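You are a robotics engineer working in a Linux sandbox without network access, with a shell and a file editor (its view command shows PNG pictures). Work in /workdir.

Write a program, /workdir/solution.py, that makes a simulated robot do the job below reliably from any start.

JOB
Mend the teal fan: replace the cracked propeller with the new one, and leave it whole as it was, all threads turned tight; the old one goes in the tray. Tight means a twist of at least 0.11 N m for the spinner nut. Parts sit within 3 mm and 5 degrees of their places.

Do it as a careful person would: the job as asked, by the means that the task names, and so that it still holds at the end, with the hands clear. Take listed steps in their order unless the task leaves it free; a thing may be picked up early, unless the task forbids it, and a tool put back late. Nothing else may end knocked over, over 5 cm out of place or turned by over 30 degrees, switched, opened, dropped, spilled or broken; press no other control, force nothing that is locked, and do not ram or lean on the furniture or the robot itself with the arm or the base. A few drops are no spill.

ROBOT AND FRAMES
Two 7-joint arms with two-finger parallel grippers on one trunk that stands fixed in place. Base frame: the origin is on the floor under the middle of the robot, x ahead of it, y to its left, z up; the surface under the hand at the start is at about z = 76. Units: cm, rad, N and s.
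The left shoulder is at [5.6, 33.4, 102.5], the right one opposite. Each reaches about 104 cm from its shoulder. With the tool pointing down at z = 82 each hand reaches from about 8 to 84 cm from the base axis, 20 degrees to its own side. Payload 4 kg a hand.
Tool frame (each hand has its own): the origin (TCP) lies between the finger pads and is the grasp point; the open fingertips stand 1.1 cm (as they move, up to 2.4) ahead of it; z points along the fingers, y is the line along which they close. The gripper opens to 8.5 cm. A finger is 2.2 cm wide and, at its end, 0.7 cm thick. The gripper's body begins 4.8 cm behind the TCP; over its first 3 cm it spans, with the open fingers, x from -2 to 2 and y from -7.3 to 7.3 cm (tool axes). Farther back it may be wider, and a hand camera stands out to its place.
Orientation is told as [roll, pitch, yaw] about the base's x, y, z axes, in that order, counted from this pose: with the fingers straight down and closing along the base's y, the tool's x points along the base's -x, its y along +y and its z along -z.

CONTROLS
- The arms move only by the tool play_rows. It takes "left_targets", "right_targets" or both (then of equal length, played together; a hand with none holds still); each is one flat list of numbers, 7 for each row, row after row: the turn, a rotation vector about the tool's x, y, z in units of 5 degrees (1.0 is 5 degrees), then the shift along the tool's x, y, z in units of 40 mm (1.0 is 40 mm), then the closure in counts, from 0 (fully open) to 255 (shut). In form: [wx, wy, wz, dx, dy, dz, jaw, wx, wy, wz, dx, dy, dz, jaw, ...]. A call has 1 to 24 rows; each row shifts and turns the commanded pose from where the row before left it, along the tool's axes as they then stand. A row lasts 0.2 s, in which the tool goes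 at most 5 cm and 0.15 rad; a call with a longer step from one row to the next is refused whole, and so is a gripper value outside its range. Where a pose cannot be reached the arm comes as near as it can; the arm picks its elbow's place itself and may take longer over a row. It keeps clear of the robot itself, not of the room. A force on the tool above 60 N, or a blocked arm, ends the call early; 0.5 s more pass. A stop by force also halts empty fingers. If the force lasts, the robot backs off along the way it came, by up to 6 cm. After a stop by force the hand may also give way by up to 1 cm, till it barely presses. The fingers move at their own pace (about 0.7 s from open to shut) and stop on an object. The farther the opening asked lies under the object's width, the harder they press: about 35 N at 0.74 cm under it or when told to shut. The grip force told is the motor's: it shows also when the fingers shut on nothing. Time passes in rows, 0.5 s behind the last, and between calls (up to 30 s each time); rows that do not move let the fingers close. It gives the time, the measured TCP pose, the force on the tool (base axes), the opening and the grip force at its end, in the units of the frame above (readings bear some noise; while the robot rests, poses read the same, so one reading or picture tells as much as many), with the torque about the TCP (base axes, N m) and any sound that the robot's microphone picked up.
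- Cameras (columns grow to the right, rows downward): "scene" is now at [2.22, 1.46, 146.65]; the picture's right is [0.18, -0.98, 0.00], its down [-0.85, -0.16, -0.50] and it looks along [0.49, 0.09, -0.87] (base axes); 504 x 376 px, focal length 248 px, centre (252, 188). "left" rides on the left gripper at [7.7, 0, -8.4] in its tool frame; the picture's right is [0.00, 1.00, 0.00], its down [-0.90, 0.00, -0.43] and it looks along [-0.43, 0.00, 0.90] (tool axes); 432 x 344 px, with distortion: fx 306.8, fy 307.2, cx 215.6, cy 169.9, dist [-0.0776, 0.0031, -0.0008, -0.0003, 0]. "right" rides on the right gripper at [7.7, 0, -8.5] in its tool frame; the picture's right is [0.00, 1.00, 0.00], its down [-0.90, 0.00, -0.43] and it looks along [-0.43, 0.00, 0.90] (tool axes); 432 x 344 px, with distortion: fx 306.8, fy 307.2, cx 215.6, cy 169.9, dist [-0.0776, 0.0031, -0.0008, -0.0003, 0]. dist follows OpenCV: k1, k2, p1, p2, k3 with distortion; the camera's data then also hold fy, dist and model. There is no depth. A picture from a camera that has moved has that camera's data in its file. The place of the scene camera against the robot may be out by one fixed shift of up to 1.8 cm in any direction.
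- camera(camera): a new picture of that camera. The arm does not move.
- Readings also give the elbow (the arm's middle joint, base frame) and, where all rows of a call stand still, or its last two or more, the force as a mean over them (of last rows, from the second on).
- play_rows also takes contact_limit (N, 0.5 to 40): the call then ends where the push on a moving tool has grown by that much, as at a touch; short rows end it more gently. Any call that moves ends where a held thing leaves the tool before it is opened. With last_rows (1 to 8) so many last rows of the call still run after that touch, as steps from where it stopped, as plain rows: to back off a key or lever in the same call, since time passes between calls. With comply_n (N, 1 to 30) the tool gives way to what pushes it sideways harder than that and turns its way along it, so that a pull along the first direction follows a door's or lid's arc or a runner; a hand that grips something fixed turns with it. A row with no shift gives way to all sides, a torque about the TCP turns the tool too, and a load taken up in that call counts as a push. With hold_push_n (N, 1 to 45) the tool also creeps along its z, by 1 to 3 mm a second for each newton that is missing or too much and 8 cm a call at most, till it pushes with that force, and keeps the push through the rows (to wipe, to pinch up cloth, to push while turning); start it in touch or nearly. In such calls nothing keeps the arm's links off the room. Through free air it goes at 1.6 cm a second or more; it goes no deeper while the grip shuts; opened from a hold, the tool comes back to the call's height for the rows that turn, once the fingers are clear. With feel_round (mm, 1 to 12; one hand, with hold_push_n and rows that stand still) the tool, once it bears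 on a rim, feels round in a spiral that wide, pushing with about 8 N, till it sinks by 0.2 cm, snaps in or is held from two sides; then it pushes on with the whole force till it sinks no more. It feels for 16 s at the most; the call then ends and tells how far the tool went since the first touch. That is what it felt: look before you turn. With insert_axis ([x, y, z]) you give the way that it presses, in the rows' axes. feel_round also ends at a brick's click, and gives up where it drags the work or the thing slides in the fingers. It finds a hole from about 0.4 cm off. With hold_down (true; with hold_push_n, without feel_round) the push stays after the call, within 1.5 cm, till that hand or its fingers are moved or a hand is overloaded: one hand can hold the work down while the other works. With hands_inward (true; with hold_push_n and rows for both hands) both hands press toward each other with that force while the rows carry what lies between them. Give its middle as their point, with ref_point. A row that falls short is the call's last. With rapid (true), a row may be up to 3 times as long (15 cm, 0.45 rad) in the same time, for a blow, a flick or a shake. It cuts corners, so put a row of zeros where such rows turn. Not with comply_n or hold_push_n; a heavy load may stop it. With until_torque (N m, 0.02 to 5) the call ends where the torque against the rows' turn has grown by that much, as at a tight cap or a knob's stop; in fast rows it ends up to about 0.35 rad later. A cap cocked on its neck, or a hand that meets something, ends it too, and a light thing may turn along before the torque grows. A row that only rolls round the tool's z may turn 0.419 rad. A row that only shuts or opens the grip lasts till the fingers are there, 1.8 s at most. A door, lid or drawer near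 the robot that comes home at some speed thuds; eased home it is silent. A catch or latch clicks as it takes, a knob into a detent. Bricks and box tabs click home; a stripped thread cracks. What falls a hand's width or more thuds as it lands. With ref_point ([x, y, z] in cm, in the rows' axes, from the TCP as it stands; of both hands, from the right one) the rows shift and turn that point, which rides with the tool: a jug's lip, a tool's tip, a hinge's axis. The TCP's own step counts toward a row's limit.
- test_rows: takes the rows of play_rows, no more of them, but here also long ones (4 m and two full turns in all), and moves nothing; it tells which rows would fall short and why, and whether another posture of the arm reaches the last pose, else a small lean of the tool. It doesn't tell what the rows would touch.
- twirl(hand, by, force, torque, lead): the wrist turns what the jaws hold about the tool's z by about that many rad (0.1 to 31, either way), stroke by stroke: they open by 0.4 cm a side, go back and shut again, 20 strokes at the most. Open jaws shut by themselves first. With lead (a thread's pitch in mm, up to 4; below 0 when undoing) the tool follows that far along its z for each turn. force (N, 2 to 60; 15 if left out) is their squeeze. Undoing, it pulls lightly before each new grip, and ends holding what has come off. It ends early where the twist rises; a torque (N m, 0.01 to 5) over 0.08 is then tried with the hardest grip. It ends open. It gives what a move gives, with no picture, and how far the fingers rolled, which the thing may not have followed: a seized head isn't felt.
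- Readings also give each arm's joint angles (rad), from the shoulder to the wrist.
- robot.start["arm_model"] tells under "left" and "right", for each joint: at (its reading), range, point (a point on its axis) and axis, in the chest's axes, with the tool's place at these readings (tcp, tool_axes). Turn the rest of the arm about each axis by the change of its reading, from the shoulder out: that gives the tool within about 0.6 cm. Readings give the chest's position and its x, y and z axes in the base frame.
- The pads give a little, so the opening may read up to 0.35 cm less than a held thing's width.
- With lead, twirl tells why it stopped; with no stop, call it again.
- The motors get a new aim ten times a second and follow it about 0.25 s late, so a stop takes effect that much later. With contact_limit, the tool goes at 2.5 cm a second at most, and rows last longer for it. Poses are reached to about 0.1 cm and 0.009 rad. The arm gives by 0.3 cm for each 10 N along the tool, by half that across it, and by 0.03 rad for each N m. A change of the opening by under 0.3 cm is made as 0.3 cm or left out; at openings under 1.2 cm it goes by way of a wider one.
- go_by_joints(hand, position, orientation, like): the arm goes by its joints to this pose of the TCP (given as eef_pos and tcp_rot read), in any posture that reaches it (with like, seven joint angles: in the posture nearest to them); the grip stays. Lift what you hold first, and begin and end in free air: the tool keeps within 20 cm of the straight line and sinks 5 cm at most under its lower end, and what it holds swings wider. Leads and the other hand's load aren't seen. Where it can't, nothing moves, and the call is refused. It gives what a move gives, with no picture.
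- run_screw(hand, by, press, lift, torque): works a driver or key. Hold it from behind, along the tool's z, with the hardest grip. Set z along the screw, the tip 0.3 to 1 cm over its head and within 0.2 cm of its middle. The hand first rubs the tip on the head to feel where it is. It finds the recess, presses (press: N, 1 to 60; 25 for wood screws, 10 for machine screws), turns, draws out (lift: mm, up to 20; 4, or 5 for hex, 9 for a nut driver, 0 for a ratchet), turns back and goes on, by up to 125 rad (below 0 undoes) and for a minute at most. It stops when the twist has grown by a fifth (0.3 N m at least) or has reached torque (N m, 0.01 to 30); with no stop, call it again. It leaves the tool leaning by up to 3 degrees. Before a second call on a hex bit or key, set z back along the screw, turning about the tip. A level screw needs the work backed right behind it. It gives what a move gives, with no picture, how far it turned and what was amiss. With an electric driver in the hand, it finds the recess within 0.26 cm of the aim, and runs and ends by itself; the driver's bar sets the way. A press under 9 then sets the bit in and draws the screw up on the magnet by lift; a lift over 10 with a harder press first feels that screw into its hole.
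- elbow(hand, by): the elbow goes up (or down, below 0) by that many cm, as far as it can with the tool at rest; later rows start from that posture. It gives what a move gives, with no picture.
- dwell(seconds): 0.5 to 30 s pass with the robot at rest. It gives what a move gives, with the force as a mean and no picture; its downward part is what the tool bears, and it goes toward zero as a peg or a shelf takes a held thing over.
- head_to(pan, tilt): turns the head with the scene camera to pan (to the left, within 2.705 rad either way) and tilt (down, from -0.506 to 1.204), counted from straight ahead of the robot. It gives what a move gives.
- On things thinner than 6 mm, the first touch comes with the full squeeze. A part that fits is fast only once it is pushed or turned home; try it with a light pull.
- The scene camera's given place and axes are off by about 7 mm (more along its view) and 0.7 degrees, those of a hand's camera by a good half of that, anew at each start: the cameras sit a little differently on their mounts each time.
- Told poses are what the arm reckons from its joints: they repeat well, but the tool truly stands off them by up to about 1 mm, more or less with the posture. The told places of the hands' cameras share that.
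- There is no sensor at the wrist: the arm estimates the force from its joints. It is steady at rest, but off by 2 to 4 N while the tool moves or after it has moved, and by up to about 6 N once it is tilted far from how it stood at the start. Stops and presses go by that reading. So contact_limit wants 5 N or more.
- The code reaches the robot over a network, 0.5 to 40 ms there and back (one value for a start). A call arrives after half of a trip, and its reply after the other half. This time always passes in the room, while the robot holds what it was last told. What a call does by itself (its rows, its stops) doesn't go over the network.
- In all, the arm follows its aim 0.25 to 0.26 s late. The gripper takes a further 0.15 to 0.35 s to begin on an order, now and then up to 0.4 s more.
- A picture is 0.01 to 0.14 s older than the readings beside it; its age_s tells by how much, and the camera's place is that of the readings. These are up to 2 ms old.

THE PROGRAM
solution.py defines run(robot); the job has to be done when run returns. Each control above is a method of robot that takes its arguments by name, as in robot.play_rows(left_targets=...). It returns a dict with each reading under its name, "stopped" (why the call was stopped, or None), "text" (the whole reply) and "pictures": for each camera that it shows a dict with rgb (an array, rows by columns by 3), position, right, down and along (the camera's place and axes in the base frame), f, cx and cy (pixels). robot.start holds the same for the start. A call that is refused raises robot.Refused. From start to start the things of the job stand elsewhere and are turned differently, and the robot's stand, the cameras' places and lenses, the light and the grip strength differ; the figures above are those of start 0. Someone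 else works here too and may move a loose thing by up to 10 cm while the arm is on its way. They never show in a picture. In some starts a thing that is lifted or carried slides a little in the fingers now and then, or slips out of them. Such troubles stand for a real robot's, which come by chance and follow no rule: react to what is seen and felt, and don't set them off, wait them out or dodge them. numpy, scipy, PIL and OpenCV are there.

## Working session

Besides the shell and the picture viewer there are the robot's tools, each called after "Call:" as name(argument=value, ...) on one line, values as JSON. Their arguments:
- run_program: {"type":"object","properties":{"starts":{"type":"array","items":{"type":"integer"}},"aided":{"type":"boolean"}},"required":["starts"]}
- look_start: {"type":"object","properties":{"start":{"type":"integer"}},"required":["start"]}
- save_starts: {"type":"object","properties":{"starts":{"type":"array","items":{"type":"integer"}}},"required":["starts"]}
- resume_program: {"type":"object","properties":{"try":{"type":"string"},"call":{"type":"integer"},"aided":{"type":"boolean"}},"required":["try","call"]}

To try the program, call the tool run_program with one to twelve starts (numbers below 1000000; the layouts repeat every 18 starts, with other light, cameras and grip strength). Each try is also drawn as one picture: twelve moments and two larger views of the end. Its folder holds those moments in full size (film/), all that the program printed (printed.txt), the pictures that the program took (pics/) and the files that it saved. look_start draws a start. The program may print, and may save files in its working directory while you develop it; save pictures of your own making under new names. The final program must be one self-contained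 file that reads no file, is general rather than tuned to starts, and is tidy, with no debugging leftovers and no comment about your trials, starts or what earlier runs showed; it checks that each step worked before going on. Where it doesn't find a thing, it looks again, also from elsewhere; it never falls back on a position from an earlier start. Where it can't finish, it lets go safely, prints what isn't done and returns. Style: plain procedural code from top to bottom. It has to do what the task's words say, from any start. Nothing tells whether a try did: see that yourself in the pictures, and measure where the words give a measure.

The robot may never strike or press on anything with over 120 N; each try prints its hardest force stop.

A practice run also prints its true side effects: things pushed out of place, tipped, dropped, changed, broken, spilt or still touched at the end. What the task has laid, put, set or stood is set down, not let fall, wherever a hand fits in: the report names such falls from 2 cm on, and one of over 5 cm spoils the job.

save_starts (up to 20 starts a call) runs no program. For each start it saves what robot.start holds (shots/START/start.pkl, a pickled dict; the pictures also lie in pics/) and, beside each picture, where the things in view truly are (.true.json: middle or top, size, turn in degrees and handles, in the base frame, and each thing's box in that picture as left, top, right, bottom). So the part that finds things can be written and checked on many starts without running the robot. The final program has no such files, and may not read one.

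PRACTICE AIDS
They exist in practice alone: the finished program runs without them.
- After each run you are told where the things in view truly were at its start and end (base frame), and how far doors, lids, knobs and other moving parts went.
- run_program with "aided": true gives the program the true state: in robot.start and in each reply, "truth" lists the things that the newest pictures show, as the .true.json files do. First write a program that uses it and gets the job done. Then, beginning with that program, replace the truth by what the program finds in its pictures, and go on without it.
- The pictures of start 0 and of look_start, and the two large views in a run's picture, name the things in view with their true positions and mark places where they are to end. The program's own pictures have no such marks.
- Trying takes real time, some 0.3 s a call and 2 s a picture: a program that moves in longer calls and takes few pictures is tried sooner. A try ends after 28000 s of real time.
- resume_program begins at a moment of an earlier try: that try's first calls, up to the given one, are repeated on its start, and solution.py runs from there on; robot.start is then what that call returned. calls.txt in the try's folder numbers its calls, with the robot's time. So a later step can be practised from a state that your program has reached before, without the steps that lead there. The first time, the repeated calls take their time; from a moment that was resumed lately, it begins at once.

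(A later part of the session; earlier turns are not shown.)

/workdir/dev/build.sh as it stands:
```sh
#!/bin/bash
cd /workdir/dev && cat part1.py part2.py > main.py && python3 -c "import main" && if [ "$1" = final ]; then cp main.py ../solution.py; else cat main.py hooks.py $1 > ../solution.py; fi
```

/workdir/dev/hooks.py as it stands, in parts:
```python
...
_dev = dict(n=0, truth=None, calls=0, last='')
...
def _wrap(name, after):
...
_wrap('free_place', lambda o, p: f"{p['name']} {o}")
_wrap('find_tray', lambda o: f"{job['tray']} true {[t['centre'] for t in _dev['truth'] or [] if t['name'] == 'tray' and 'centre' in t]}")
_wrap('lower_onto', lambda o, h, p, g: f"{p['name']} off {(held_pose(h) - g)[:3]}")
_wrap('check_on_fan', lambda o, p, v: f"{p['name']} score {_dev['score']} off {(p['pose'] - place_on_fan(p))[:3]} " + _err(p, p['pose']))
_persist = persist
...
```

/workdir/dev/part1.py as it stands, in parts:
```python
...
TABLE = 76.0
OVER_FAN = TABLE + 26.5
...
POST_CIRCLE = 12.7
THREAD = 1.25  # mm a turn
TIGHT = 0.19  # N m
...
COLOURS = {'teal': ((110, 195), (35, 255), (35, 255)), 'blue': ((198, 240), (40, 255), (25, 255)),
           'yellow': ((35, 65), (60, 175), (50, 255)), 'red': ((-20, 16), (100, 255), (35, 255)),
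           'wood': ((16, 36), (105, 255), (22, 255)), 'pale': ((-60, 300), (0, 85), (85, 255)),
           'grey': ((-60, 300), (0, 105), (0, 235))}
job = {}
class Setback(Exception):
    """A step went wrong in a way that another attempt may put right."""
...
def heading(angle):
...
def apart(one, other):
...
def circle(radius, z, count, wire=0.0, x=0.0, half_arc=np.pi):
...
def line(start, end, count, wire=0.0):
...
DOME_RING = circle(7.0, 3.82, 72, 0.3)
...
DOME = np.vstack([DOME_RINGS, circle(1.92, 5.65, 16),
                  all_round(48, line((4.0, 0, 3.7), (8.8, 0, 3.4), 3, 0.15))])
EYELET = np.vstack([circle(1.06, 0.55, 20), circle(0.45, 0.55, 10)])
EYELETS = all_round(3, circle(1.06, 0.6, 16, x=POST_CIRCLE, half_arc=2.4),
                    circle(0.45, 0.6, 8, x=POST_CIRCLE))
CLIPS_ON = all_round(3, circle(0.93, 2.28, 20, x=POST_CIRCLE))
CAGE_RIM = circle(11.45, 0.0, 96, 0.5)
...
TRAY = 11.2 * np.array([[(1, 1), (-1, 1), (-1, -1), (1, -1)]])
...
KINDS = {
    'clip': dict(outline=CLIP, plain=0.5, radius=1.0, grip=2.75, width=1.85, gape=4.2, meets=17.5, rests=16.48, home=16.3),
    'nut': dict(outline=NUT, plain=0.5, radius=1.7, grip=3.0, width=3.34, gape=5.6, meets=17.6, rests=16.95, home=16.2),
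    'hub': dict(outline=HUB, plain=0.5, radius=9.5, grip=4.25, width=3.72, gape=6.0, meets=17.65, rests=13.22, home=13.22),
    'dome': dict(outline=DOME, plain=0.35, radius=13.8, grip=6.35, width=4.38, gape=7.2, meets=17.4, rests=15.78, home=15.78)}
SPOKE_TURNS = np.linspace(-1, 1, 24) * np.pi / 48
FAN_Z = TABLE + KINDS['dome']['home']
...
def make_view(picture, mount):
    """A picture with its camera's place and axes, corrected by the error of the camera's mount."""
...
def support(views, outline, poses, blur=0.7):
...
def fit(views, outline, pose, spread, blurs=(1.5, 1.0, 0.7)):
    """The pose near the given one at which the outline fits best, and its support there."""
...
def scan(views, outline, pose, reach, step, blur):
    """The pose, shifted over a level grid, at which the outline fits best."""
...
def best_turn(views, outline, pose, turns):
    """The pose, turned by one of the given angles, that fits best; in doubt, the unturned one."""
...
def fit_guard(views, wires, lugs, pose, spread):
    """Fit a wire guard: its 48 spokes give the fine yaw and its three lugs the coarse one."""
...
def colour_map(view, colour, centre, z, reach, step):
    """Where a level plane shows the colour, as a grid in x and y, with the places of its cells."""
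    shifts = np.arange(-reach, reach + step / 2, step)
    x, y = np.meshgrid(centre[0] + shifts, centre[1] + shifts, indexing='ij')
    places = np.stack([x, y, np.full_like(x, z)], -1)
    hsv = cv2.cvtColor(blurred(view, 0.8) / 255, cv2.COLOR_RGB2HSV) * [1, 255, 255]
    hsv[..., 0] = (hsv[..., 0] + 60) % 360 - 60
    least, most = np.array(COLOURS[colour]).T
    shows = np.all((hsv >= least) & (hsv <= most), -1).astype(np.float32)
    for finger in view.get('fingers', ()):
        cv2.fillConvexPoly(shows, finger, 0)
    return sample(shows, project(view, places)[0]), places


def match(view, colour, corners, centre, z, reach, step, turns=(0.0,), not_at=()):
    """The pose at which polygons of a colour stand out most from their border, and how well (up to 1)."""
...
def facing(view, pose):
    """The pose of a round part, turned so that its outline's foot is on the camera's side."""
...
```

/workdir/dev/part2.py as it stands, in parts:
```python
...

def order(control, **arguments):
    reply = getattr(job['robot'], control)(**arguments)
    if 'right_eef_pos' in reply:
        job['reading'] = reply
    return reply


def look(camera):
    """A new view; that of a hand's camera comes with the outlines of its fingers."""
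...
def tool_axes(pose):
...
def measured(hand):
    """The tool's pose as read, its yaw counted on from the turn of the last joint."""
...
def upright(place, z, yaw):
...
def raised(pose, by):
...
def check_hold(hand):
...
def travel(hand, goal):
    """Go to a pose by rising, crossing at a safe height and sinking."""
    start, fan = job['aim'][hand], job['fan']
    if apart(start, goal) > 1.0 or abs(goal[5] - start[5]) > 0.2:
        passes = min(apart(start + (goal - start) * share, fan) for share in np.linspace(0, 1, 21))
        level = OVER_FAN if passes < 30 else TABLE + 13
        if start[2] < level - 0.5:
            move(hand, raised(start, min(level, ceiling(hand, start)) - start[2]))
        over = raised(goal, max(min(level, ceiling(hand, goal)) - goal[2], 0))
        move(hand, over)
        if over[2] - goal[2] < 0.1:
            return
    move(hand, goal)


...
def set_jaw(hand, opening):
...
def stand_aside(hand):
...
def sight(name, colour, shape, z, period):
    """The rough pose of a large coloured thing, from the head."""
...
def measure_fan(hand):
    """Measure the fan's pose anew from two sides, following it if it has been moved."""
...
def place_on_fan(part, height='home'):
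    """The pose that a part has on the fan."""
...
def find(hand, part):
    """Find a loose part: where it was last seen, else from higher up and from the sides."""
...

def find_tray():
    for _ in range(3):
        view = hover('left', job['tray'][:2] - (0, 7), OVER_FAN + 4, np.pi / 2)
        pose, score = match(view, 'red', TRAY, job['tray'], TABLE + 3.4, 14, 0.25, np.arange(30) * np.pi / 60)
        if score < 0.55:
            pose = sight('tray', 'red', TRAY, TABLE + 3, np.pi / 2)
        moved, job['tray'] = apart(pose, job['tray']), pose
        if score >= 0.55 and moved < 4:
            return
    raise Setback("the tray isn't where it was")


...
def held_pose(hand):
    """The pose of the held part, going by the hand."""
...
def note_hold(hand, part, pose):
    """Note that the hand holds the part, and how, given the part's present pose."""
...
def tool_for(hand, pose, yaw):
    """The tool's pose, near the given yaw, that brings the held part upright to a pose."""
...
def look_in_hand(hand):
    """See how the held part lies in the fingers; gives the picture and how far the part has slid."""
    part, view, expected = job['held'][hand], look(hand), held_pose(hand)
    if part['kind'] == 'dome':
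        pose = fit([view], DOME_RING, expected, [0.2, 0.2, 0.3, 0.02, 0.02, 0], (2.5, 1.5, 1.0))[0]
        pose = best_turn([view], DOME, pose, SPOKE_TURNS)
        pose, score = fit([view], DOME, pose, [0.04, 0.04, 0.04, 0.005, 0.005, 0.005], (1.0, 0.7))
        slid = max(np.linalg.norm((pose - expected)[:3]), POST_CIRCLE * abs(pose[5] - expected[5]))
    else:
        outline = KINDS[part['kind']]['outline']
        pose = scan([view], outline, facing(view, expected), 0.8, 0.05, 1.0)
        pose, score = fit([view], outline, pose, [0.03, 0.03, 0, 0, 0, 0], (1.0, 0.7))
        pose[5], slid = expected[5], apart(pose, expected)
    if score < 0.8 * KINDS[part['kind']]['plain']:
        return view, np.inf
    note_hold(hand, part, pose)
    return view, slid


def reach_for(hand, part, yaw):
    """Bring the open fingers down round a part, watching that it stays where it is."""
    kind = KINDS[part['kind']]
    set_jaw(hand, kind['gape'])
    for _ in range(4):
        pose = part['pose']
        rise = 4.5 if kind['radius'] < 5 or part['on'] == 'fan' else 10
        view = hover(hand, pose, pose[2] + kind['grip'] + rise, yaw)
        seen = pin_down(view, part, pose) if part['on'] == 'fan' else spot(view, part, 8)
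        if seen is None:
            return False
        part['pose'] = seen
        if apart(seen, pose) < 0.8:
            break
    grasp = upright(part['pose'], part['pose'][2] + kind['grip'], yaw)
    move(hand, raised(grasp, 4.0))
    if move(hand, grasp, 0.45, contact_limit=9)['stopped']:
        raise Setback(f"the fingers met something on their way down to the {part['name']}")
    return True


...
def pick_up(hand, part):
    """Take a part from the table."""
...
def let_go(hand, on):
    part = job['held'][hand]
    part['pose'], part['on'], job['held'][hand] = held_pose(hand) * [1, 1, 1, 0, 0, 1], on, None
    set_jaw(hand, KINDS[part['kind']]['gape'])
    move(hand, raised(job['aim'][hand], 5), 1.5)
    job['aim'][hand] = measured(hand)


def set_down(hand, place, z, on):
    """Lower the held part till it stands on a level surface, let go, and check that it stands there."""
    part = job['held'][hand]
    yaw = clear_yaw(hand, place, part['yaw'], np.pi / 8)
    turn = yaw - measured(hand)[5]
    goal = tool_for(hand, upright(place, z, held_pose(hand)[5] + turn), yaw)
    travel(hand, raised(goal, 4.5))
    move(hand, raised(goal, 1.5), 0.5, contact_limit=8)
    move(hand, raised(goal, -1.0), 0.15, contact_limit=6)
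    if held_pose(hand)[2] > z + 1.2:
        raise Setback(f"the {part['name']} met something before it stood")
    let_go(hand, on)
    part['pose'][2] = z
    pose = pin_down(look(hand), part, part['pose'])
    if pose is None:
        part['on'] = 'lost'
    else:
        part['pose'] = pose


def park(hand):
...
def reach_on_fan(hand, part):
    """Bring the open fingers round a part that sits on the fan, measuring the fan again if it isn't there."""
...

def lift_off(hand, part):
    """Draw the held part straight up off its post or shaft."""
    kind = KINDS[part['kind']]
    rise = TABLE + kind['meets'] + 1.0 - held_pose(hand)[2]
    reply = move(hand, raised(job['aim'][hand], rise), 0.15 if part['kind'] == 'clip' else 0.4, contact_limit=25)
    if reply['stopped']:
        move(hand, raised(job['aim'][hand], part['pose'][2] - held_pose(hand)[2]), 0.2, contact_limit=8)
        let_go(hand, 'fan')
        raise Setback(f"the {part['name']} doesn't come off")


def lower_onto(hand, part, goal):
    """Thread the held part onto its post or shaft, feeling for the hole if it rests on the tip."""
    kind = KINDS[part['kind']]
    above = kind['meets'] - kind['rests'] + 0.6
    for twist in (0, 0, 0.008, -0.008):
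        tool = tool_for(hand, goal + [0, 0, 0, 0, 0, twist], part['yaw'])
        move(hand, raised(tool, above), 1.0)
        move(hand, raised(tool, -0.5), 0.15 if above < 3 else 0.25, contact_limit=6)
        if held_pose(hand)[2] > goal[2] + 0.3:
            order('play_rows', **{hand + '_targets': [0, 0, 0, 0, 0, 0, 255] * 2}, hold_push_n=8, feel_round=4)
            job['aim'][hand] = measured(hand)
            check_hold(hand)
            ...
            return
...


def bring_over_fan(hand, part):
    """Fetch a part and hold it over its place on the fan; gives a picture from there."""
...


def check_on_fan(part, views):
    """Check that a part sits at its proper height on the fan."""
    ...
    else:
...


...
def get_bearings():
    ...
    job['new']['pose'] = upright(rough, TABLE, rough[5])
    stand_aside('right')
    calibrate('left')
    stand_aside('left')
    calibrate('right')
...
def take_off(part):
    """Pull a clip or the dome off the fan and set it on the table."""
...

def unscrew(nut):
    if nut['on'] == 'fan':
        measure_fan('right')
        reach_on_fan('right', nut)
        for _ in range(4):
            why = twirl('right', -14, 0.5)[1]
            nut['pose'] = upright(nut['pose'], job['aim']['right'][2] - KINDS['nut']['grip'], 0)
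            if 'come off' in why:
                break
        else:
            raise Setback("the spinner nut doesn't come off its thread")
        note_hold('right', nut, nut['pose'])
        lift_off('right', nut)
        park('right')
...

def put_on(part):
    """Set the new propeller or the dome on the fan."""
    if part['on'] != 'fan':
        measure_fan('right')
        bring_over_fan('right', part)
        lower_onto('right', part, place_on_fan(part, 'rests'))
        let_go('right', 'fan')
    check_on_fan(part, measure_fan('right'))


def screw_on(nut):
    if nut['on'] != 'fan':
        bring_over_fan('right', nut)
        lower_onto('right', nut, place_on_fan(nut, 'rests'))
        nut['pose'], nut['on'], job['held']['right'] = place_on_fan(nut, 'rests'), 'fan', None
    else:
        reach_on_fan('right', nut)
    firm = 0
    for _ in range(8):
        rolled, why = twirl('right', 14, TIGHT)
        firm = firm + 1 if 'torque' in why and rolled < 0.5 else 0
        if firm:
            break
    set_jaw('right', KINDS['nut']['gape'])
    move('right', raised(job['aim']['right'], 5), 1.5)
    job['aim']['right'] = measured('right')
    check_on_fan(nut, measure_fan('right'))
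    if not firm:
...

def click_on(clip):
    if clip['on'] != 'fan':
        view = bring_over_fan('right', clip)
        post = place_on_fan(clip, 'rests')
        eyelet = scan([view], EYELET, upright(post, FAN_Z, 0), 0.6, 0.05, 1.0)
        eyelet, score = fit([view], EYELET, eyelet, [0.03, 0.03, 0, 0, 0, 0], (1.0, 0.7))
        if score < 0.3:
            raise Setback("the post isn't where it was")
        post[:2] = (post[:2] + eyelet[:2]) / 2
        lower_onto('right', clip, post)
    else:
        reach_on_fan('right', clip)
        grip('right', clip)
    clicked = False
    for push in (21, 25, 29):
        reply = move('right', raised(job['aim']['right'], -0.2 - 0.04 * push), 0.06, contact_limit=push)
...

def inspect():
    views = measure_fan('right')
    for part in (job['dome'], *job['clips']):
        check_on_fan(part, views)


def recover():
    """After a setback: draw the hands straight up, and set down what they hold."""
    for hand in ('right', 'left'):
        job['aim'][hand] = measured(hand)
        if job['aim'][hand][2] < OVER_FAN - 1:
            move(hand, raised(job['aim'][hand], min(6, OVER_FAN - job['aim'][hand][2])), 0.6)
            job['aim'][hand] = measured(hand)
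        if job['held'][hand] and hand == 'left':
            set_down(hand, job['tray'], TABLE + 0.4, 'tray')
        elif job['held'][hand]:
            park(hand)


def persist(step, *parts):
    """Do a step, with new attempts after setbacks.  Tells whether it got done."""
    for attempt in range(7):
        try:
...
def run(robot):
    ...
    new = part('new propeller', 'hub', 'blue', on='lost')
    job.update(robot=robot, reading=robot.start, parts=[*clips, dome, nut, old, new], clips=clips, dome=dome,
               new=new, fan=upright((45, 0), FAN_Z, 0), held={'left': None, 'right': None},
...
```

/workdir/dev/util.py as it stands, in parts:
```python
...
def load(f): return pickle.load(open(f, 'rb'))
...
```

View /workdir/v/b.png

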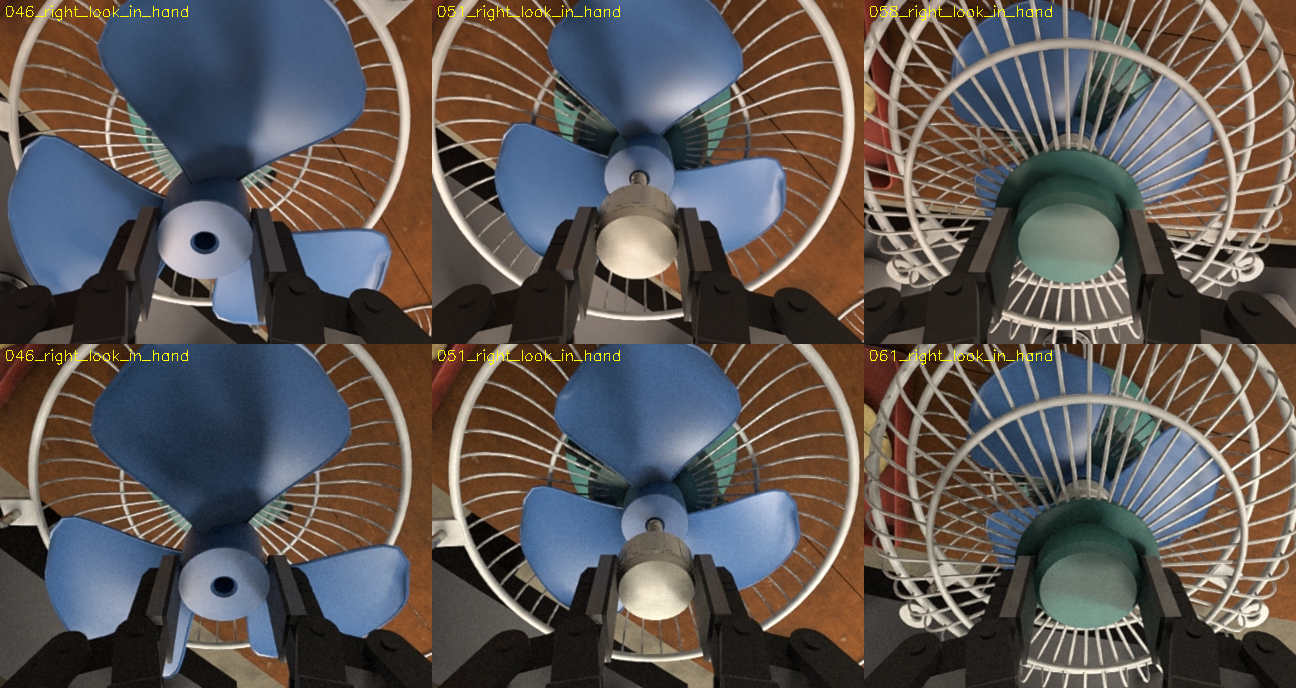

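```bash
cd /workdir/dev; cp part1.py part1_v1.py; cp part2.py part2_v1.py; cat > p1.py <<'E'
import re
s=open('part1.py').read()
def rep(s,a,b):
    assert s.count(a)==1,(s.count(a),a); return s.replace(a,b)
s=rep(s,"CLIPS_ON =","""POST = np.vstack([circle(0.19, 0, 12), line((0, 0.28, -0.25), (0, 0.28, -1), 5),
                  line((0, -0.28, -0.25), (0, -0.28, -1), 5)])
CLIPS_ON =""")
s=rep(s,"meets=17.5, rests=16.48","meets=17.6, rests=16.48")
s=rep(s,"FAN_Z =","SEARCH = [(0, 0)] + [radius * heading(k * np.pi / 3 + turn) for radius, turn in ((0.15, 0), (0.28, 0.5)) for k in range(6)]\nFAN_Z =")
s=rep(s,"""    least, most = np.array(COLOURS[colour]).T
    shows = np.all((hsv >= least) & (hsv <= most), -1).astype(np.float32)
""","""    shows = np.zeros(hsv.shape[:2], np.float32)
    for name in colour.split(' or '):
        least, most = np.array(COLOURS[name]).T
        shows[np.all((hsv >= least) & (hsv <= most), -1)] = 1
""")
open('part1.py','w').write(s)

s=open('part2.py').read()
def fn(s,name,new):
    m=re.search(r'^def %s\(.*?(?=^\S)'%name,s[:]+'\nX',re.S|re.M)
    a=s.index('def %s('%name); b=re.search(r'\n\n\n',s[a:]); b=a+b.start()+1 if b else len(s)
    return s[:a]+new.strip('\n')+'\n'+s[b:]
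s=fn(s,'order','''
def order(control, **arguments):
    reply = getattr(job['robot'], control)(**arguments)
    if 'right_eef_pos' in reply:
        job['reading'] = reply
    job['heard'] += ' '.join(row for row in reply['text'].splitlines() if row.startswith('heard'))
    return reply
''')
s=fn(s,'move','''
def play(hand, goal, step, **stops):
    """Play the rows that lead straight from the hand's aim to a pose."""
    start = job['aim'][hand]
    way = goal - start
    count = int(max(1, np.ceil(np.linalg.norm(way[:3]) / step), np.ceil(np.linalg.norm(way[3:]) / 0.13)))
    poses = [start + way * i / count for i in range(count + 1)] + [goal, goal]
    rows = []
    for here, there in zip(poses, poses[1:]):
        back = tool_axes(here).T
        turn = Rotation.from_matrix(back @ tool_axes(there)).as_rotvec()
        rows.append([*np.degrees(turn) / 5, *back @ (there - here)[:3] / 4, job['jaw'][hand]])
    for i in range(0, len(rows), 24):
        reply = order('play_rows', **{hand + '_targets': np.ravel(rows[i:i + 24]).tolist()}, **stops)
        if reply['stopped']:
            break
    job['aim'][hand] = goal
    if reply['stopped'] and 'as much as was asked' not in reply['stopped']:
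        job['aim'][hand] = measured(hand)
        order('dwell', seconds=1.0)
        check_hold(hand)
        raise Setback(f"the {hand} hand was stopped: {reply['stopped']}")
    return reply


def move(hand, goal, step=3.5):
    """Go straight to a pose through free air."""
    for _ in range(2):
        length = np.linalg.norm((goal - job['aim'][hand])[:3])
        reply = play(hand, goal, step)
        check_hold(hand)
        miss = measured(hand) - goal
        if np.linalg.norm(miss[:3]) < 0.5:
            job['aim'][hand] = goal + miss * np.repeat([min(0.35 + length / 25, 1.0), 0.35], 3)
            return
        if 'out of reach' in reply['text'] or np.linalg.norm(reply[hand + '_wrist_force']) > 10:
            break
        job['aim'][hand] = goal + miss
    raise Setback(f'the {hand} hand fell short of {np.round(goal[:3])}')


def feel(hand, rise, force, step=0.15):
    """Go straight up or down till the hand meets a resistance.  Tells whether it did."""
    start = job['aim'][hand]
    touched = bool(play(hand, raised(start, rise), max(step, abs(rise) / 21.9), contact_limit=force)['stopped'])
    here = raised(start, measured(hand)[2] - start[2])
    if touched:
        job['aim'][hand] = here
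    elif abs(here[2] - job['aim'][hand][2]) > 0.25:
        play(hand, here, 0.3)
    check_hold(hand)
    return touched
''')
s=rep(s,"""        if over[2] - goal[2] < 0.1:
            return
    move(hand, goal)""","""        if over[2] - goal[2] < 0.1:
            return
    move(hand, goal, 2.0)""")
s=fn(s,'twirl','''
def twirl(nut, by, torque):
    """Set the fingers at the nut's height and turn it; gives how far they rolled and why they stopped."""
    kind = KINDS['nut']
    if job['jaw']['right'] < 255:
        move('right', upright(nut['pose'], nut['pose'][2] + kind['grip'], job['aim']['right'][5]), 0.3)
    reply = order('twirl', hand='right', by=by, force=20, torque=torque, lead=float(np.copysign(THREAD, by)))
    rolled, why = float(reply.get('fingers rolled', 0)), str(reply['stopped'] or '')
    job['aim']['right'] = measured('right')
    job['jaw']['right'] = 255.0 if reply['right_finger_force'] > 8 else 255 * (1 - reply['right_width'] / 8.55)
    nut['pose'][2] = np.clip(nut['pose'][2] - rolled / (2 * np.pi) * THREAD / 10, TABLE + kind['home'], TABLE + kind['rests'])
    if reply['right_width'] < kind['width'] - 0.7:
        raise Setback('the fingers have lost the spinner nut')
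    return rolled, why
''')
s=rep(s,"pose, score = match(view, 'red', TRAY,","pose, score = match(view, colour, TRAY,")
s=rep(s,"pose = sight('tray', 'red', TRAY, TABLE + 3, np.pi / 2)\n        moved","pose = sight('tray', colour, TRAY, TABLE + 3, np.pi / 2)\n        moved")
s=rep(s,"def find_tray():","def find_tray(colour):")
s=rep(s,"""        pose = best_turn([view], DOME, pose, SPOKE_TURNS)
        pose, score = fit([view], DOME, pose, [0.04, 0.04, 0.04, 0.005, 0.005, 0.005], (1.0, 0.7))
""","""        pose, score = fit_guard([view], DOME, EYELETS, pose, [0.04, 0.04, 0.04, 0.005, 0.005])
""")
s=rep(s,"""    move(hand, raised(grasp, 4.0))
    if move(hand, grasp, 0.45, contact_limit=9)['stopped']:""","""    move(hand, raised(grasp, 4.0), 2.0)
    if feel(hand, grasp[2] - job['aim'][hand][2], 9, 0.45):""")
s=rep(s,"""    move(hand, raised(job['aim'][hand], 5), 1.5)
    job['aim'][hand] = measured(hand)


def set_down""","""    move(hand, raised(job['aim'][hand], 5), 1.5)


def set_down""")
s=rep(s,"""    move(hand, raised(goal, 1.5), 0.5, contact_limit=8)
    move(hand, raised(goal, -1.0), 0.15, contact_limit=6)
""","""    if not feel(hand, -3.0, 8, 0.5):
        feel(hand, -2.6, 6)
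""")
s=fn(s,'lift_off','''
def lift_off(hand, part):
    """Draw the held part straight up off its post or shaft; if it is fast, put it back and let go."""
    rise, bearing = TABLE + KINDS[part['kind']]['meets'] + 1.0 - held_pose(hand)[2], job['reading'][hand + '_wrist_force'][2]
    start = job['aim'][hand]
    if feel(hand, rise, 25, 0.15) or job['reading'][hand + '_wrist_force'][2] < bearing - 9:
        feel(hand, start[2] - job['aim'][hand][2], 25)
        let_go(hand, 'fan')
        raise Setback(f"the {part['name']} doesn't come off")
''')
s=fn(s,'lower_onto','''
def lower_onto(part, goal):
    """Thread the held part onto its post or shaft, trying round about if it comes to rest on the tip."""
    kind = KINDS[part['kind']]
    fall = kind['meets'] - kind['rests']
    for shift in SEARCH:
        over = tool_for('right', goal + [*shift, fall + 0.6, 0, 0, 0], part['yaw'])
        move('right', over, 1.0)
        for force in (6, 12):
            feel('right', goal[2] - 0.9 - held_pose('right')[2], force)
            if held_pose('right')[2] < goal[2] + min(0.6, fall / 2):
                return
        move('right', raised(job['aim']['right'], over[2] - job['aim']['right'][2]), 0.4)
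        if look_in_hand('right')[1] > 0.25:
            break
    raise Setback(f"the {part['name']} doesn't go on")
''')
s=fn(s,'bring_over_fan','''
def find_post(view, place):
    """The exact place of the post that stands in an eyelet of the dome."""
    eyelet = scan([view], EYELET, upright(place, FAN_Z, 0), 0.8, 0.05, 1.0)
    eyelet, score = fit([view], EYELET, eyelet, [0.03, 0.03, 0, 0, 0, 0], (1.0, 0.7))
    if score < 0.55:
        raise Setback("the post isn't where it was")
    post = scan([view], POST, facing(view, upright(eyelet, TABLE + KINDS['clip']['meets'], 0)), 0.24, 0.03, 0.7)
    return fit([view], POST, post, [0.02, 0.02, 0, 0, 0, 0], (0.7,))[0][:2]


def fit_on_fan(part):
    """Fetch a part and lower it onto its place on the fan."""
    measure_fan('right')
    pick_up('right', part)
    travel('right', tool_for('right', raised(place_on_fan(part, 'meets'), 2.0), part['yaw']))
    view, slid = look_in_hand('right')
    if slid > (1.0 if part['kind'] == 'dome' else 0.15):
        raise Setback(f"the {part['name']} has slid in the fingers")
    goal = place_on_fan(part, 'rests')
    if part['kind'] == 'clip':
        goal[:2] = find_post(view, goal)
    elif support([view], CAGE_RIM, job['fan'])[0] < 0.24:
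        raise Setback("the fan isn't where it was")
    lower_onto(part, goal)
    part['pose'], part['on'], job['held']['right'] = goal, 'fan', None
''')
s=fn(s,'check_on_fan','''
def sits_right(part, views):
    """Tell whether a part sits at its place and proper height on the fan."""
    home = place_on_fan(part)
    if part['kind'] == 'dome':
        pose, score = fit(views, DOME_RING, home, [0.1, 0.1, 0.3, 0.02, 0.02, 0])
        error = abs(pose[2] - home[2]) + POST_CIRCLE * np.hypot(*pose[3:5])
    else:
        pose, score = fit(views, KINDS[part['kind']]['outline'][:32], home, [0.1, 0.1, 0.3, 0, 0, 0])
        error = np.linalg.norm((pose - home)[:3])
    part['pose'] = np.r_[pose[:3], home[3:]]
    return score > 0.8 * KINDS[part['kind']]['plain'] and error < 0.45
''')
s=fn(s,'let_go','''
def open_and_rise(hand):
    """Open the fingers a little if they are shut, and draw the hand straight up."""
    if job['jaw'][hand] == 255:
        set_jaw(hand, job['reading'][hand + '_width'] + 2.4)
    move(hand, raised(job['aim'][hand], 5), 1.5)


def let_go(hand, on):
    part = job['held'][hand]
    part['pose'], part['on'], job['held'][hand] = held_pose(hand) * [1, 1, 1, 0, 0, 1], on, None
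    open_and_rise(hand)
''')
s=fn(s,'unscrew','''
def unscrew(nut):
    if nut['on'] == 'fan':
        measure_fan('right')
        reach_on_fan('right', nut)
        if not any('come off' in twirl(nut, -7.4, 0.5)[1] for _ in range(8)):
            raise Setback("the spinner nut doesn't come off its thread")
        note_hold('right', nut, upright(nut['pose'], job['aim']['right'][2] - KINDS['nut']['grip'], 0))
        lift_off('right', nut)
        park('right')
    if nut['on'] == 'lost':
        find('right', nut)
''')
s=rep(s,"    stand_aside('right')\n    find_tray()\n","    stand_aside('right')\n    find_tray('red or yellow' if old['on'] == 'tray' else 'red')\n")
s=rep(s,"    find_tray()\n    if old","    find_tray('red or yellow')\n    if old")
s=fn(s,'put_on','''
def put_on(part):
    """Set the new propeller or the dome on the fan."""
    if part['on'] != 'fan':
        fit_on_fan(part)
        open_and_rise('right')
    before = job['fan']
    views = measure_fan('right')
    off_posts = part['kind'] == 'dome' and apart(before, job['fan']) + POST_CIRCLE * abs(before[5] - job['fan'][5]) > 0.8
    if off_posts or not sits_right(part, views):
        take_off(part)
        raise Setback(f"the {part['name']} didn't sit right")
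''')
s=fn(s,'screw_on','''
def screw_on(nut):
    if nut['on'] != 'fan':
        fit_on_fan(nut)
    else:
        reach_on_fan('right', nut)
    for _ in range(10):
        rolled, why = twirl(nut, 7.4, TIGHT)
        if 'torque' in why and rolled < 0.5:
            break
    else:
        raise Setback("the spinner nut doesn't get tight")
    open_and_rise('right')
    if not sits_right(nut, measure_fan('right')):
        unscrew(nut)
        raise Setback("the spinner nut didn't sit right")
''')
s=fn(s,'click_on','''
def click_on(clip):
    if clip['on'] != 'fan':
        job['heard'] = ''
        fit_on_fan(clip)
    elif 'snap' not in job['heard']:
        reach_on_fan('right', clip)
        set_jaw('right', 0)
    for push in (20, 24, 29):
        if 'snap' not in job['heard']:
            feel('right', -2.9, push)
    open_and_rise('right')
    if 'snap' not in job['heard']:
        raise Setback(f"the {clip['name']} doesn't click home")
''')
s=fn(s,'inspect','''
def inspect():
    views = measure_fan('right')
    for part in (job['dome'], *job['clips']):
        if not sits_right(part, views):
            raise Setback(f"the {part['name']} doesn't sit right")
''')
s=fn(s,'recover','''
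def recover():
    """After a setback: draw the hands straight up, and set down what they hold."""
    for hand in ('right', 'left'):
        part = job['held'][hand]
        if part and apart(held_pose(hand), job['fan']) < 15 and held_pose(hand)[2] < OVER_FAN - 8.5:
            lift_off(hand, part)
        if part and hand == 'left':
            set_down(hand, job['tray'], TABLE + 0.4, 'tray')
        elif part:
            park(hand)
        elif job['aim'][hand][2] < OVER_FAN - 3:
            open_and_rise(hand)
''')
s=rep(s,"for attempt in range(7):","for attempt in range(10):")
s=rep(s,"job.update(robot=robot, reading=robot.start,","job.update(robot=robot, reading=robot.start, heard='',")
open('part2.py','w').write(s)

s=open('hooks.py').read()
s=rep(s,"_wrap('find_tray', lambda o:","_wrap('find_tray', lambda o, c:")
s=rep(s,"""_wrap('lower_onto', lambda o, h, p, g: f"{p['name']} off {(held_pose(h) - g)[:3]}")""","""_wrap('lower_onto', lambda o, p, g: f"{p['name']} off {(held_pose('right') - g)[:3]}")
_wrap('find_post', lambda o, v, p: f"{o} from model {o - p[:2]} score {_dev['score']}")""")
s=rep(s,"""_wrap('check_on_fan', lambda o, p, v: f"{p['name']} score""","""_wrap('sits_right', lambda o, p, v: f"{o} {p['name']} score""")
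open('hooks.py','w').write(s)
E
python3 p1.py && ./build.sh && cat > t6.py <<'E'
from util import *
for f in sorted(glob.glob('/workdir/runs/017_start*/*look_in_hand.pkl')):
    d=load(f); r=d['r']; h='left' if '_left_' in f else 'right'
    if abs(r[h+'_width']-4.38)>.1: continue
    v=make_view(d['pic'],d['mount']); p=np.array(r[h+'_eef_pos']); e=upright(p,p[2]-6.35,r[h+'_tcp_rot'][2]+np.pi)
    pose = fit([v], DOME_RING, e, [0.2, 0.2, 0.3, 0.02, 0.02, 0], (2.5, 1.5, 1.0))[0]
    pose=best_turn([v],DOME,pose,SPOKE_TURNS)
    P=np.tile(pose,(16,1)); P[:,5]+=np.arange(-8,8)*np.pi/24
    print(f[14:36],support([v],EYELETS,P,1.0))
for f in sorted(glob.glob('/workdir/runs/017_start*/041*.pkl')):
    d=load(f); v=make_view(d['pic'],d['mount']); v['fingers']=d['fingers']; p=np.array(d['r']['left_eef_pos'])
    print([match(v,c,TRAY,p+[0,7,0],TABLE+3.4,14,.25,np.arange(30)*np.pi/60) for c in ('red','red or yellow')])
E
python3 t6.py
```

```text
017_start0/029_right_l [0.06 0.07 0.11 0.13 0.05 0.05 0.11 0.28 0.47 0.28 0.16 0.1  0.13 0.14 0.1  0.09]
017_start0/057_right_l [0.04 0.07 0.12 0.12 0.06 0.05 0.13 0.25 0.47 0.28 0.14 0.1  0.14 0.14 0.07 0.05]
017_start0/058_right_l [0.09 0.11 0.1  0.11 0.03 0.06 0.17 0.31 0.42 0.28 0.19 0.1  0.14 0.09 0.12 0.08]
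017_start0/063_right_l [0.06 0.08 0.12 0.13 0.06 0.05 0.13 0.24 0.47 0.27 0.13 0.1  0.16 0.13 0.07 0.05]
017_start0/064_right_l [0.14 0.12 0.09 0.12 0.08 0.06 0.16 0.27 0.44 0.3  0.2  0.09 0.12 0.12 0.09 0.13]
017_start0/069_right_l [0.05 0.08 0.12 0.13 0.06 0.05 0.12 0.24 0.46 0.26 0.13 0.1  0.14 0.13 0.07 0.05]
017_start0/070_right_l [0.07 0.07 0.1  0.11 0.05 0.05 0.13 0.27 0.48 0.31 0.18 0.11 0.15 0.11 0.09 0.06]
017_start10/029_right_ [0.13 0.18 0.13 0.11 0.1  0.16 0.2  0.19 0.38 0.23 0.19 0.19 0.11 0.11 0.11 0.13]
017_start15/029_right_ [0.05 0.08 0.11 0.17 0.11 0.09 0.16 0.27 0.45 0.23 0.19 0.13 0.09 0.15 0.11 0.1 ]
017_start5/029_right_l [0.05 0.07 0.12 0.19 0.16 0.12 0.2  0.3  0.46 0.28 0.2  0.14 0.1  0.14 0.16 0.12]
017_start5/060_right_l [0.09 0.1  0.12 0.19 0.15 0.12 0.18 0.3  0.45 0.24 0.18 0.14 0.1  0.14 0.16 0.17]
017_start5/061_right_l [0.07 0.1  0.12 0.18 0.18 0.15 0.21 0.28 0.45 0.26 0.17 0.09 0.08 0.15 0.15 0.15]
[(array([38.07, 34.8 , 79.4 ,  0.  ,  0.  ,  0.  ]), np.float32(0.5675638)), (array([38.07, 34.8 , 79.4 ,  0.  ,  0.  ,  0.  ]), np.float32(0.8576877))]
[(array([32.82, 17.69, 79.4 ,  0.  ,  0.  ,  0.  ]), np.float32(0.53847027)), (array([33.07, 17.69, 79.4 ,  0.  ,  0.  ,  1.52]), np.float32(0.8400283))]
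[(array([36.98, 26.48, 79.4 ,  0.  ,  0.  ,  0.  ]), np.float32(0.5299271)), (array([36.73, 26.48, 79.4 ,  0.  ,  0.  ,  0.05]), np.float32(0.83069056))]
[(array([41.17, 22.04, 79.4 ,  0.  ,  0.  ,  0.  ]), np.float32(0.5829388)), (array([41.17, 22.04, 79.4 ,  0.  ,  0.  ,  0.  ]), np.float32(0.8604178))]
```

Call:
run_program(starts=[1,2,3,4,6,7,8,9,11,12,13,14], aided=true)

```text
start 1: the program ran to its end; ended at 1092 s after 368 calls; force stops 0; side effects: none; picture: runs/020_start1/film.png
truly, at the start (base frame, cm): teal fan middle [43.1, -18.6, 84.8], turned -87.0 degrees; new propeller middle [42.4, -47.3, 77.5], turned 136.0 degrees; wire dome middle [43.1, -18.6, 94.5], turned -87.0 degrees; spinner nut middle [42.1, -18.6, 93.4], turned -87.0 degrees; push-on clip middle [54.8, -18.0, 93.3], turned -87.0 degrees; push-on clip middle [35.3, -7.9, 93.3], turned -87.0 degrees; push-on clip middle [36.3, -29.9, 93.3], turned -87.0 degrees; cracked propeller middle [42.2, -19.6, 90.7], turned -87.0 degrees; tray top [37.7, 12.3, 76.4], turned -95.0 degrees; tray middle [37.7, 12.3, 77.7], turned -95.0 degrees; teal fan leaflet middle [75.9, -5.5, 89.3], turned -88.0 degrees; test block lid middle [57.2, 20.0, 79.0], turned to -0.0 degrees (shut 0.0, open 100.0)
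truly, at the end (base frame, cm): teal fan middle [43.0, -18.6, 84.8], turned -88.0 degrees; new propeller middle [41.2, -18.1, 90.7], turned 151.0 degrees; wire dome middle [43.1, -18.6, 94.5], turned -88.0 degrees; push-on clip middle [54.8, -18.1, 93.3], turned -88.0 degrees; push-on clip middle [35.3, -7.9, 93.3], turned -88.0 degrees; push-on clip middle [36.2, -29.9, 93.3], turned -88.0 degrees; cracked propeller middle [37.4, 11.0, 77.9], turned -88.0 degrees; tray top [37.7, 12.3, 76.4], turned -95.0 degrees; new white capacitor middle [53.1, 43.7, 76.9], turned -70.0 degrees; new black capacitor middle [60.3, 46.9, 76.9], turned -20.0 degrees; insulating tape middle [52.0, 65.0, 76.9], turned -90.0 degrees; capacitor meter middle [63.0, 55.0, 78.3], turned -90.0 degrees; test block lid middle [57.2, 20.0, 79.0], turned to -0.0 degrees (shut 0.0, open 100.0)
truly, parts that move: test block lid turns from 0 (shut) to 100 (open) degrees: -0 at the start, -0 to -0 on the way, -0 at the end; fan head turns from 0 (shut) to 35 (open) degrees: 0.1 at the start, 0.1 to 0.1 on the way, 0.1 at the end; fan rotor turns from 0 (shut) to 360 (open) degrees: -0 at the start, -0 to -0 on the way, -0 at the end
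5s #354] sits_right True far clip score 0.41 off [ 0.02 -0.01 -0.  ] pose [ 54.78 -18.07  92.3 ] err [-0.02  0.03 -0.  ] yawerr 0.0 tilt 0
    [1065s #354] sits_right True right clip score 0.72 off [-0.05 -0.01  0.2 ] pose [ 36.11 -29.82  92.5 ] err [-0.09  0.08  0.2 ] yawerr 0.0 tilt 0
    [1065s #354] sits_right False left clip score 0.28 off [-0.04  0.1   1.55] pose [35.26 -7.72 93.85] err [-0.04  0.18  1.55] yawerr 0.0 tilt 0
Setback: the left clip doesn't sit right
    [1072s #358] measure_fan right 093_right_measure_fan score 0.7 fan [ 42.06 -18.56] 2.26 err [0.03 0.08] 0.3 tilt 0
    [1072s #358] sits_right True dome score 0.81 off [0.   0.   0.02] pose [ 42.07 -18.55  91.8 ] err [-0.06  0.08  0.1 ] yawerr 0.3 tilt 0
    [1072s #358] sits_right False far clip score 0.4 off [-0.36  0.15  0.5 ] pose [ 54.4  -17.91  92.8 ] err [-0.4   0.19  0.5 ] yawerr 0.0 tilt 0
Setback: the far clip doesn't sit right
    [1079s #362] measure_fan right 095_right_measure_fan score 0.7 fan [ 42.06 -18.55] 2.25 err [0.03 0.08] 0.3 tilt 0
    [1079s #362] sits_right True dome score 0.81 off [ 0.   -0.    0.01] pose [ 42.06 -18.55  91.79] err [-0.07  0.08  0.09] yawerr 0.3 tilt 0
    [1079s #362] sits_right True far clip score 0.4 off [-0.24  0.09  0.34] pose [ 54.51 -17.96  92.64] err [-0.29  0.14  0.34] yawerr 0.0 tilt 0
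    [1079s #362] sits_right True right clip score 0.73 off [-0.01  0.02  0.24] pose [ 36.13 -29.78  92.54] err [-0.07  0.12  0.24] yawerr 0.0 tilt 0
    [1079s #362] sits_right False left clip score 0.23 off [ 0.51 -0.32  0.08] pose [35.79 -8.13 92.38] err [ 0.49 -0.23  0.08] yawerr 0.0 tilt 0
Setback: the left clip doesn't sit right
    [1086s #366] measure_fan right 097_right_measure_fan score 0.7 fan [ 42.06 -18.57] 2.25 err [0.03 0.06] 0.2 tilt 0
    [1086s #366] sits_right True dome score 0.81 off [-0.   -0.    0.03] pose [ 42.06 -18.57  91.81] err [-0.07  0.06  0.11] yawerr 0.2 tilt 0
    [1086s #366] sits_right True far clip score 0.41 off [-0.12  0.04  0.19] pose [ 54.63 -18.03  92.49] err [-0.17  0.07  0.19] yawerr 0.0 tilt 0
    [1086s #366] sits_right True right clip score 0.71 off [-0.08 -0.06  0.17] pose [ 36.06 -29.86  92.47] err [-0.14  0.04  0.17] yawerr 0.0 tilt 0
    [1086s #366] sits_right False left clip score 0.24 off [ 0.43 -0.18  0.04] pose [35.71 -8.01 92.34] err [ 0.41 -0.11  0.04] yawerr 0.0 tilt 0
Setback: the left clip doesn't sit right
[1086s #366] STEP recover []
[1086s #366] STEP withdraw []
Not done: check the closed fan

start 2: the program ran to its end; ended at 1091 s after 368 calls; force stops 0; side effects: none; picture: runs/020_start2/film.png
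truly, at the start (base frame, cm): teal fan middle [40.5, -9.3, 84.8], turned -88.0 degrees; new propeller middle [36.7, -44.3, 77.5], turned 19.0 degrees; wire dome middle [40.5, -9.3, 94.5], turned -88.0 degrees; push-on clip middle [52.2, -8.9, 93.3], turned -88.0 degrees; push-on clip middle [32.9, 1.5, 93.3], turned -88.0 degrees; push-on clip middle [33.5, -20.5, 93.3], turned -88.0 degrees; cracked propeller middle [39.6, -10.2, 90.7], turned -88.0 degrees; tray top [32.2, 20.5, 76.4], turned -85.0 degrees; red motor lead middle [70.5, -44.7, 83.2]; fan head middle [76.9, -45.4, 86.1], turned to 0.1 degrees (shut 0.0, open 35.0); tray middle [32.2, 20.5, 77.7], turned -85.0 degrees; fan rotor middle [85.8, -39.5, 92.5], turned to -0.0 degrees (shut 0.0, open 360.0); taped splice middle [66.4, -55.7, 76.5], turned -90.0 degrees
truly, at the end (base frame, cm): teal fan middle [40.5, -9.3, 84.8], turned -88.0 degrees; new propeller middle [40.4, -8.8, 90.7], turned 30.0 degrees; wire dome middle [40.6, -9.3, 94.5], turned -88.0 degrees; push-on clip middle [52.2, -8.9, 93.3], turned -88.0 degrees; push-on clip middle [32.8, 1.5, 93.3], turned -90.0 degrees; push-on clip middle [33.5, -20.5, 93.3], turned -88.0 degrees; cracked propeller middle [32.2, 19.7, 77.9], turned -88.0 degrees; tray top [32.2, 20.5, 76.4], turned -85.0 degrees; new white capacitor middle [48.1, 53.7, 76.9], turned -70.0 degrees; test block lid middle [52.3, 30.0, 79.0], turned to -0.0 degrees (shut 0.0, open 100.0); new black capacitor middle [55.3, 56.9, 76.9], turned -20.0 degrees; quick-connect test block middle [53.0, 30.0, 78.1], turned -90.0 degrees; tray middle [32.2, 20.5, 77.7], turned -85.0 degrees; capacitor meter middle [58.0, 65.0, 78.3], turned -90.0 degrees; red motor lead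 middle [70.5, -44.6, 83.2]; taped splice middle [66.4, -55.7, 76.5], turned -90.0 degrees
truly, parts that move: fan head turns from 0 (shut) to 35 (open) degrees: 0.1 at the start, 0.1 to 0.2 on the way, 0.2 at the end; fan rotor turns from 0 (shut) to 360 (open) degrees: -0 at the start, -0 to 0.4 on the way, 0.4 at the end; test block lid turns from 0 (shut) to 100 (open) degrees: -0 at the start, -0 to -0 on the way, -0 at the end
 #346] sits_right False far clip score 0.36 off [ 0.08  0.04 -0.11] pose [52.46 -8.93 92.19] err [ 0.26 -0.03 -0.11] yawerr 0.0 tilt 0
Setback: the far clip doesn't sit right
    [1057s #350] measure_fan right 089_right_measure_fan score 0.71 fan [39.69 -9.37] 1.75 err [ 0.16 -0.03] -0.2 tilt 0
    [1057s #350] sits_right True dome score 0.81 off [ 0.01 -0.01 -0.  ] pose [39.7  -9.38 91.78] err [ 0.07 -0.05  0.08] yawerr -0.2 tilt 0
    [1057s #350] sits_right False far clip score 0.34 off [-0.38  0.17  0.43] pose [52.01 -8.81 92.73] err [-0.19  0.09  0.43] yawerr 0.0 tilt 0
Setback: the far clip doesn't sit right
    [1064s #354] measure_fan right 091_right_measure_fan score 0.71 fan [39.69 -9.35] 1.77 err [ 0.16 -0.02] -0.2 tilt 0
    [1064s #354] sits_right True dome score 0.81 off [ 0.01 -0.02  0.  ] pose [39.7  -9.37 91.78] err [ 0.07 -0.04  0.08] yawerr -0.2 tilt 0
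    [1064s #354] sits_right False far clip score 0.36 off [-0.27  0.12  0.35] pose [52.12 -8.84 92.65] err [-0.08  0.06  0.35] yawerr 0.0 tilt 0
Setback: the far clip doesn't sit right
    [1071s #358] measure_fan right 093_right_measure_fan score 0.71 fan [39.7  -9.36] 1.79 err [ 0.17 -0.03] -0.2 tilt 0
    [1071s #358] sits_right True dome score 0.81 off [ 0.01 -0.01  0.02] pose [39.71 -9.37 91.8 ] err [ 0.08 -0.04  0.1 ] yawerr -0.2 tilt 0
    [1071s #358] sits_right False far clip score 0.35 off [-0.44  0.18  0.52] pose [51.96 -8.78 92.82] err [-0.24  0.12  0.52] yawerr 0.0 tilt 0
Setback: the far clip doesn't sit right
    [1078s #362] measure_fan right 095_right_measure_fan score 0.71 fan [39.7  -9.36] 1.79 err [ 0.17 -0.02] -0.2 tilt 0
    [1078s #362] sits_right True dome score 0.81 off [ 0.01 -0.02  0.02] pose [39.71 -9.37 91.8 ] err [ 0.08 -0.04  0.1 ] yawerr -0.2 tilt 0
    [1078s #362] sits_right False far clip score 0.35 off [-0.47  0.21  0.57] pose [51.92 -8.76 92.87] err [-0.28  0.14  0.57] yawerr 0.0 tilt 0
Setback: the far clip doesn't sit right
    [1085s #366] measure_fan right 097_right_measure_fan score 0.71 fan [39.69 -9.35] 1.77 err [ 0.16 -0.02] -0.2 tilt 0
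    [1085s #366] sits_right True dome score 0.81 off [ 0.01 -0.01  0.01] pose [39.7  -9.36 91.79] err [ 0.07 -0.02  0.09] yawerr -0.2 tilt 0
    [1085s #366] sits_right False far clip score 0.36 off [-0.42  0.19  0.48] pose [51.97 -8.77 92.78] err [-0.23  0.13  0.48] yawerr 0.0 tilt 0
Setback: the far clip doesn't sit right
[1085s #366] STEP recover []
[1085s #366] STEP withdraw []
Not done: check the closed fan

start 3: the program ran to its end; ended at 1087 s after 366 calls; force stops 0; side effects: none; picture: runs/020_start3/film.png
truly, at the start (base frame, cm): teal fan middle [40.7, -15.8, 84.8], turned -83.0 degrees; new propeller middle [34.9, -46.8, 77.5], turned -146.0 degrees; wire dome middle [40.7, -15.8, 94.5], turned -83.0 degrees; push-on clip middle [52.4, -14.3, 93.3], turned -83.0 degrees; push-on clip middle [32.1, -5.8, 93.3], turned -83.0 degrees; push-on clip middle [34.9, -27.6, 93.3], turned -83.0 degrees; cracked propeller middle [39.9, -16.8, 90.7], turned -83.0 degrees; tray top [31.2, 19.6, 76.4], turned -89.0 degrees; test block lid middle [52.2, 25.0, 79.0], turned to -0.0 degrees (shut 0.0, open 100.0); teal fan leaflet middle [71.6, -1.6, 89.3], turned -90.0 degrees; quick-connect test block middle [53.0, 25.0, 78.1], turned -90.0 degrees; tray middle [31.2, 19.6, 77.7], turned -89.0 degrees; red motor lead middle [70.5, -49.7, 83.2]
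truly, at the end (base frame, cm): teal fan middle [40.7, -15.8, 84.8], turned -82.0 degrees; new propeller middle [38.9, -15.6, 90.7], turned 156.0 degrees; wire dome middle [40.7, -15.8, 94.5], turned -82.0 degrees; push-on clip middle [52.4, -14.2, 93.3], turned -82.0 degrees; push-on clip middle [32.0, -5.9, 93.3], turned -83.0 degrees; push-on clip middle [35.0, -27.7, 93.3], turned -82.0 degrees; cracked propeller middle [31.5, 18.7, 77.9], turned -83.0 degrees; tray top [31.2, 19.6, 76.4], turned -89.0 degrees; new white capacitor middle [48.1, 48.7, 76.9], turned -70.0 degrees; meter test key middle [50.8, 60.0, 79.8], slid to -0.0 (shut 0.0, open 0.2); new black capacitor middle [55.3, 51.9, 76.9], turned -20.0 degrees; test block lid middle [52.2, 25.0, 79.0], turned to -0.0 degrees (shut 0.0, open 100.0); capacitor meter middle [58.0, 60.0, 78.3], turned -90.0 degrees; tray middle [31.2, 19.6, 77.7], turned -89.0 degrees; quick-connect test block middle [53.0, 25.0, 78.1], turned -90.0 degrees; red motor lead middle [70.5, -49.7, 83.2]
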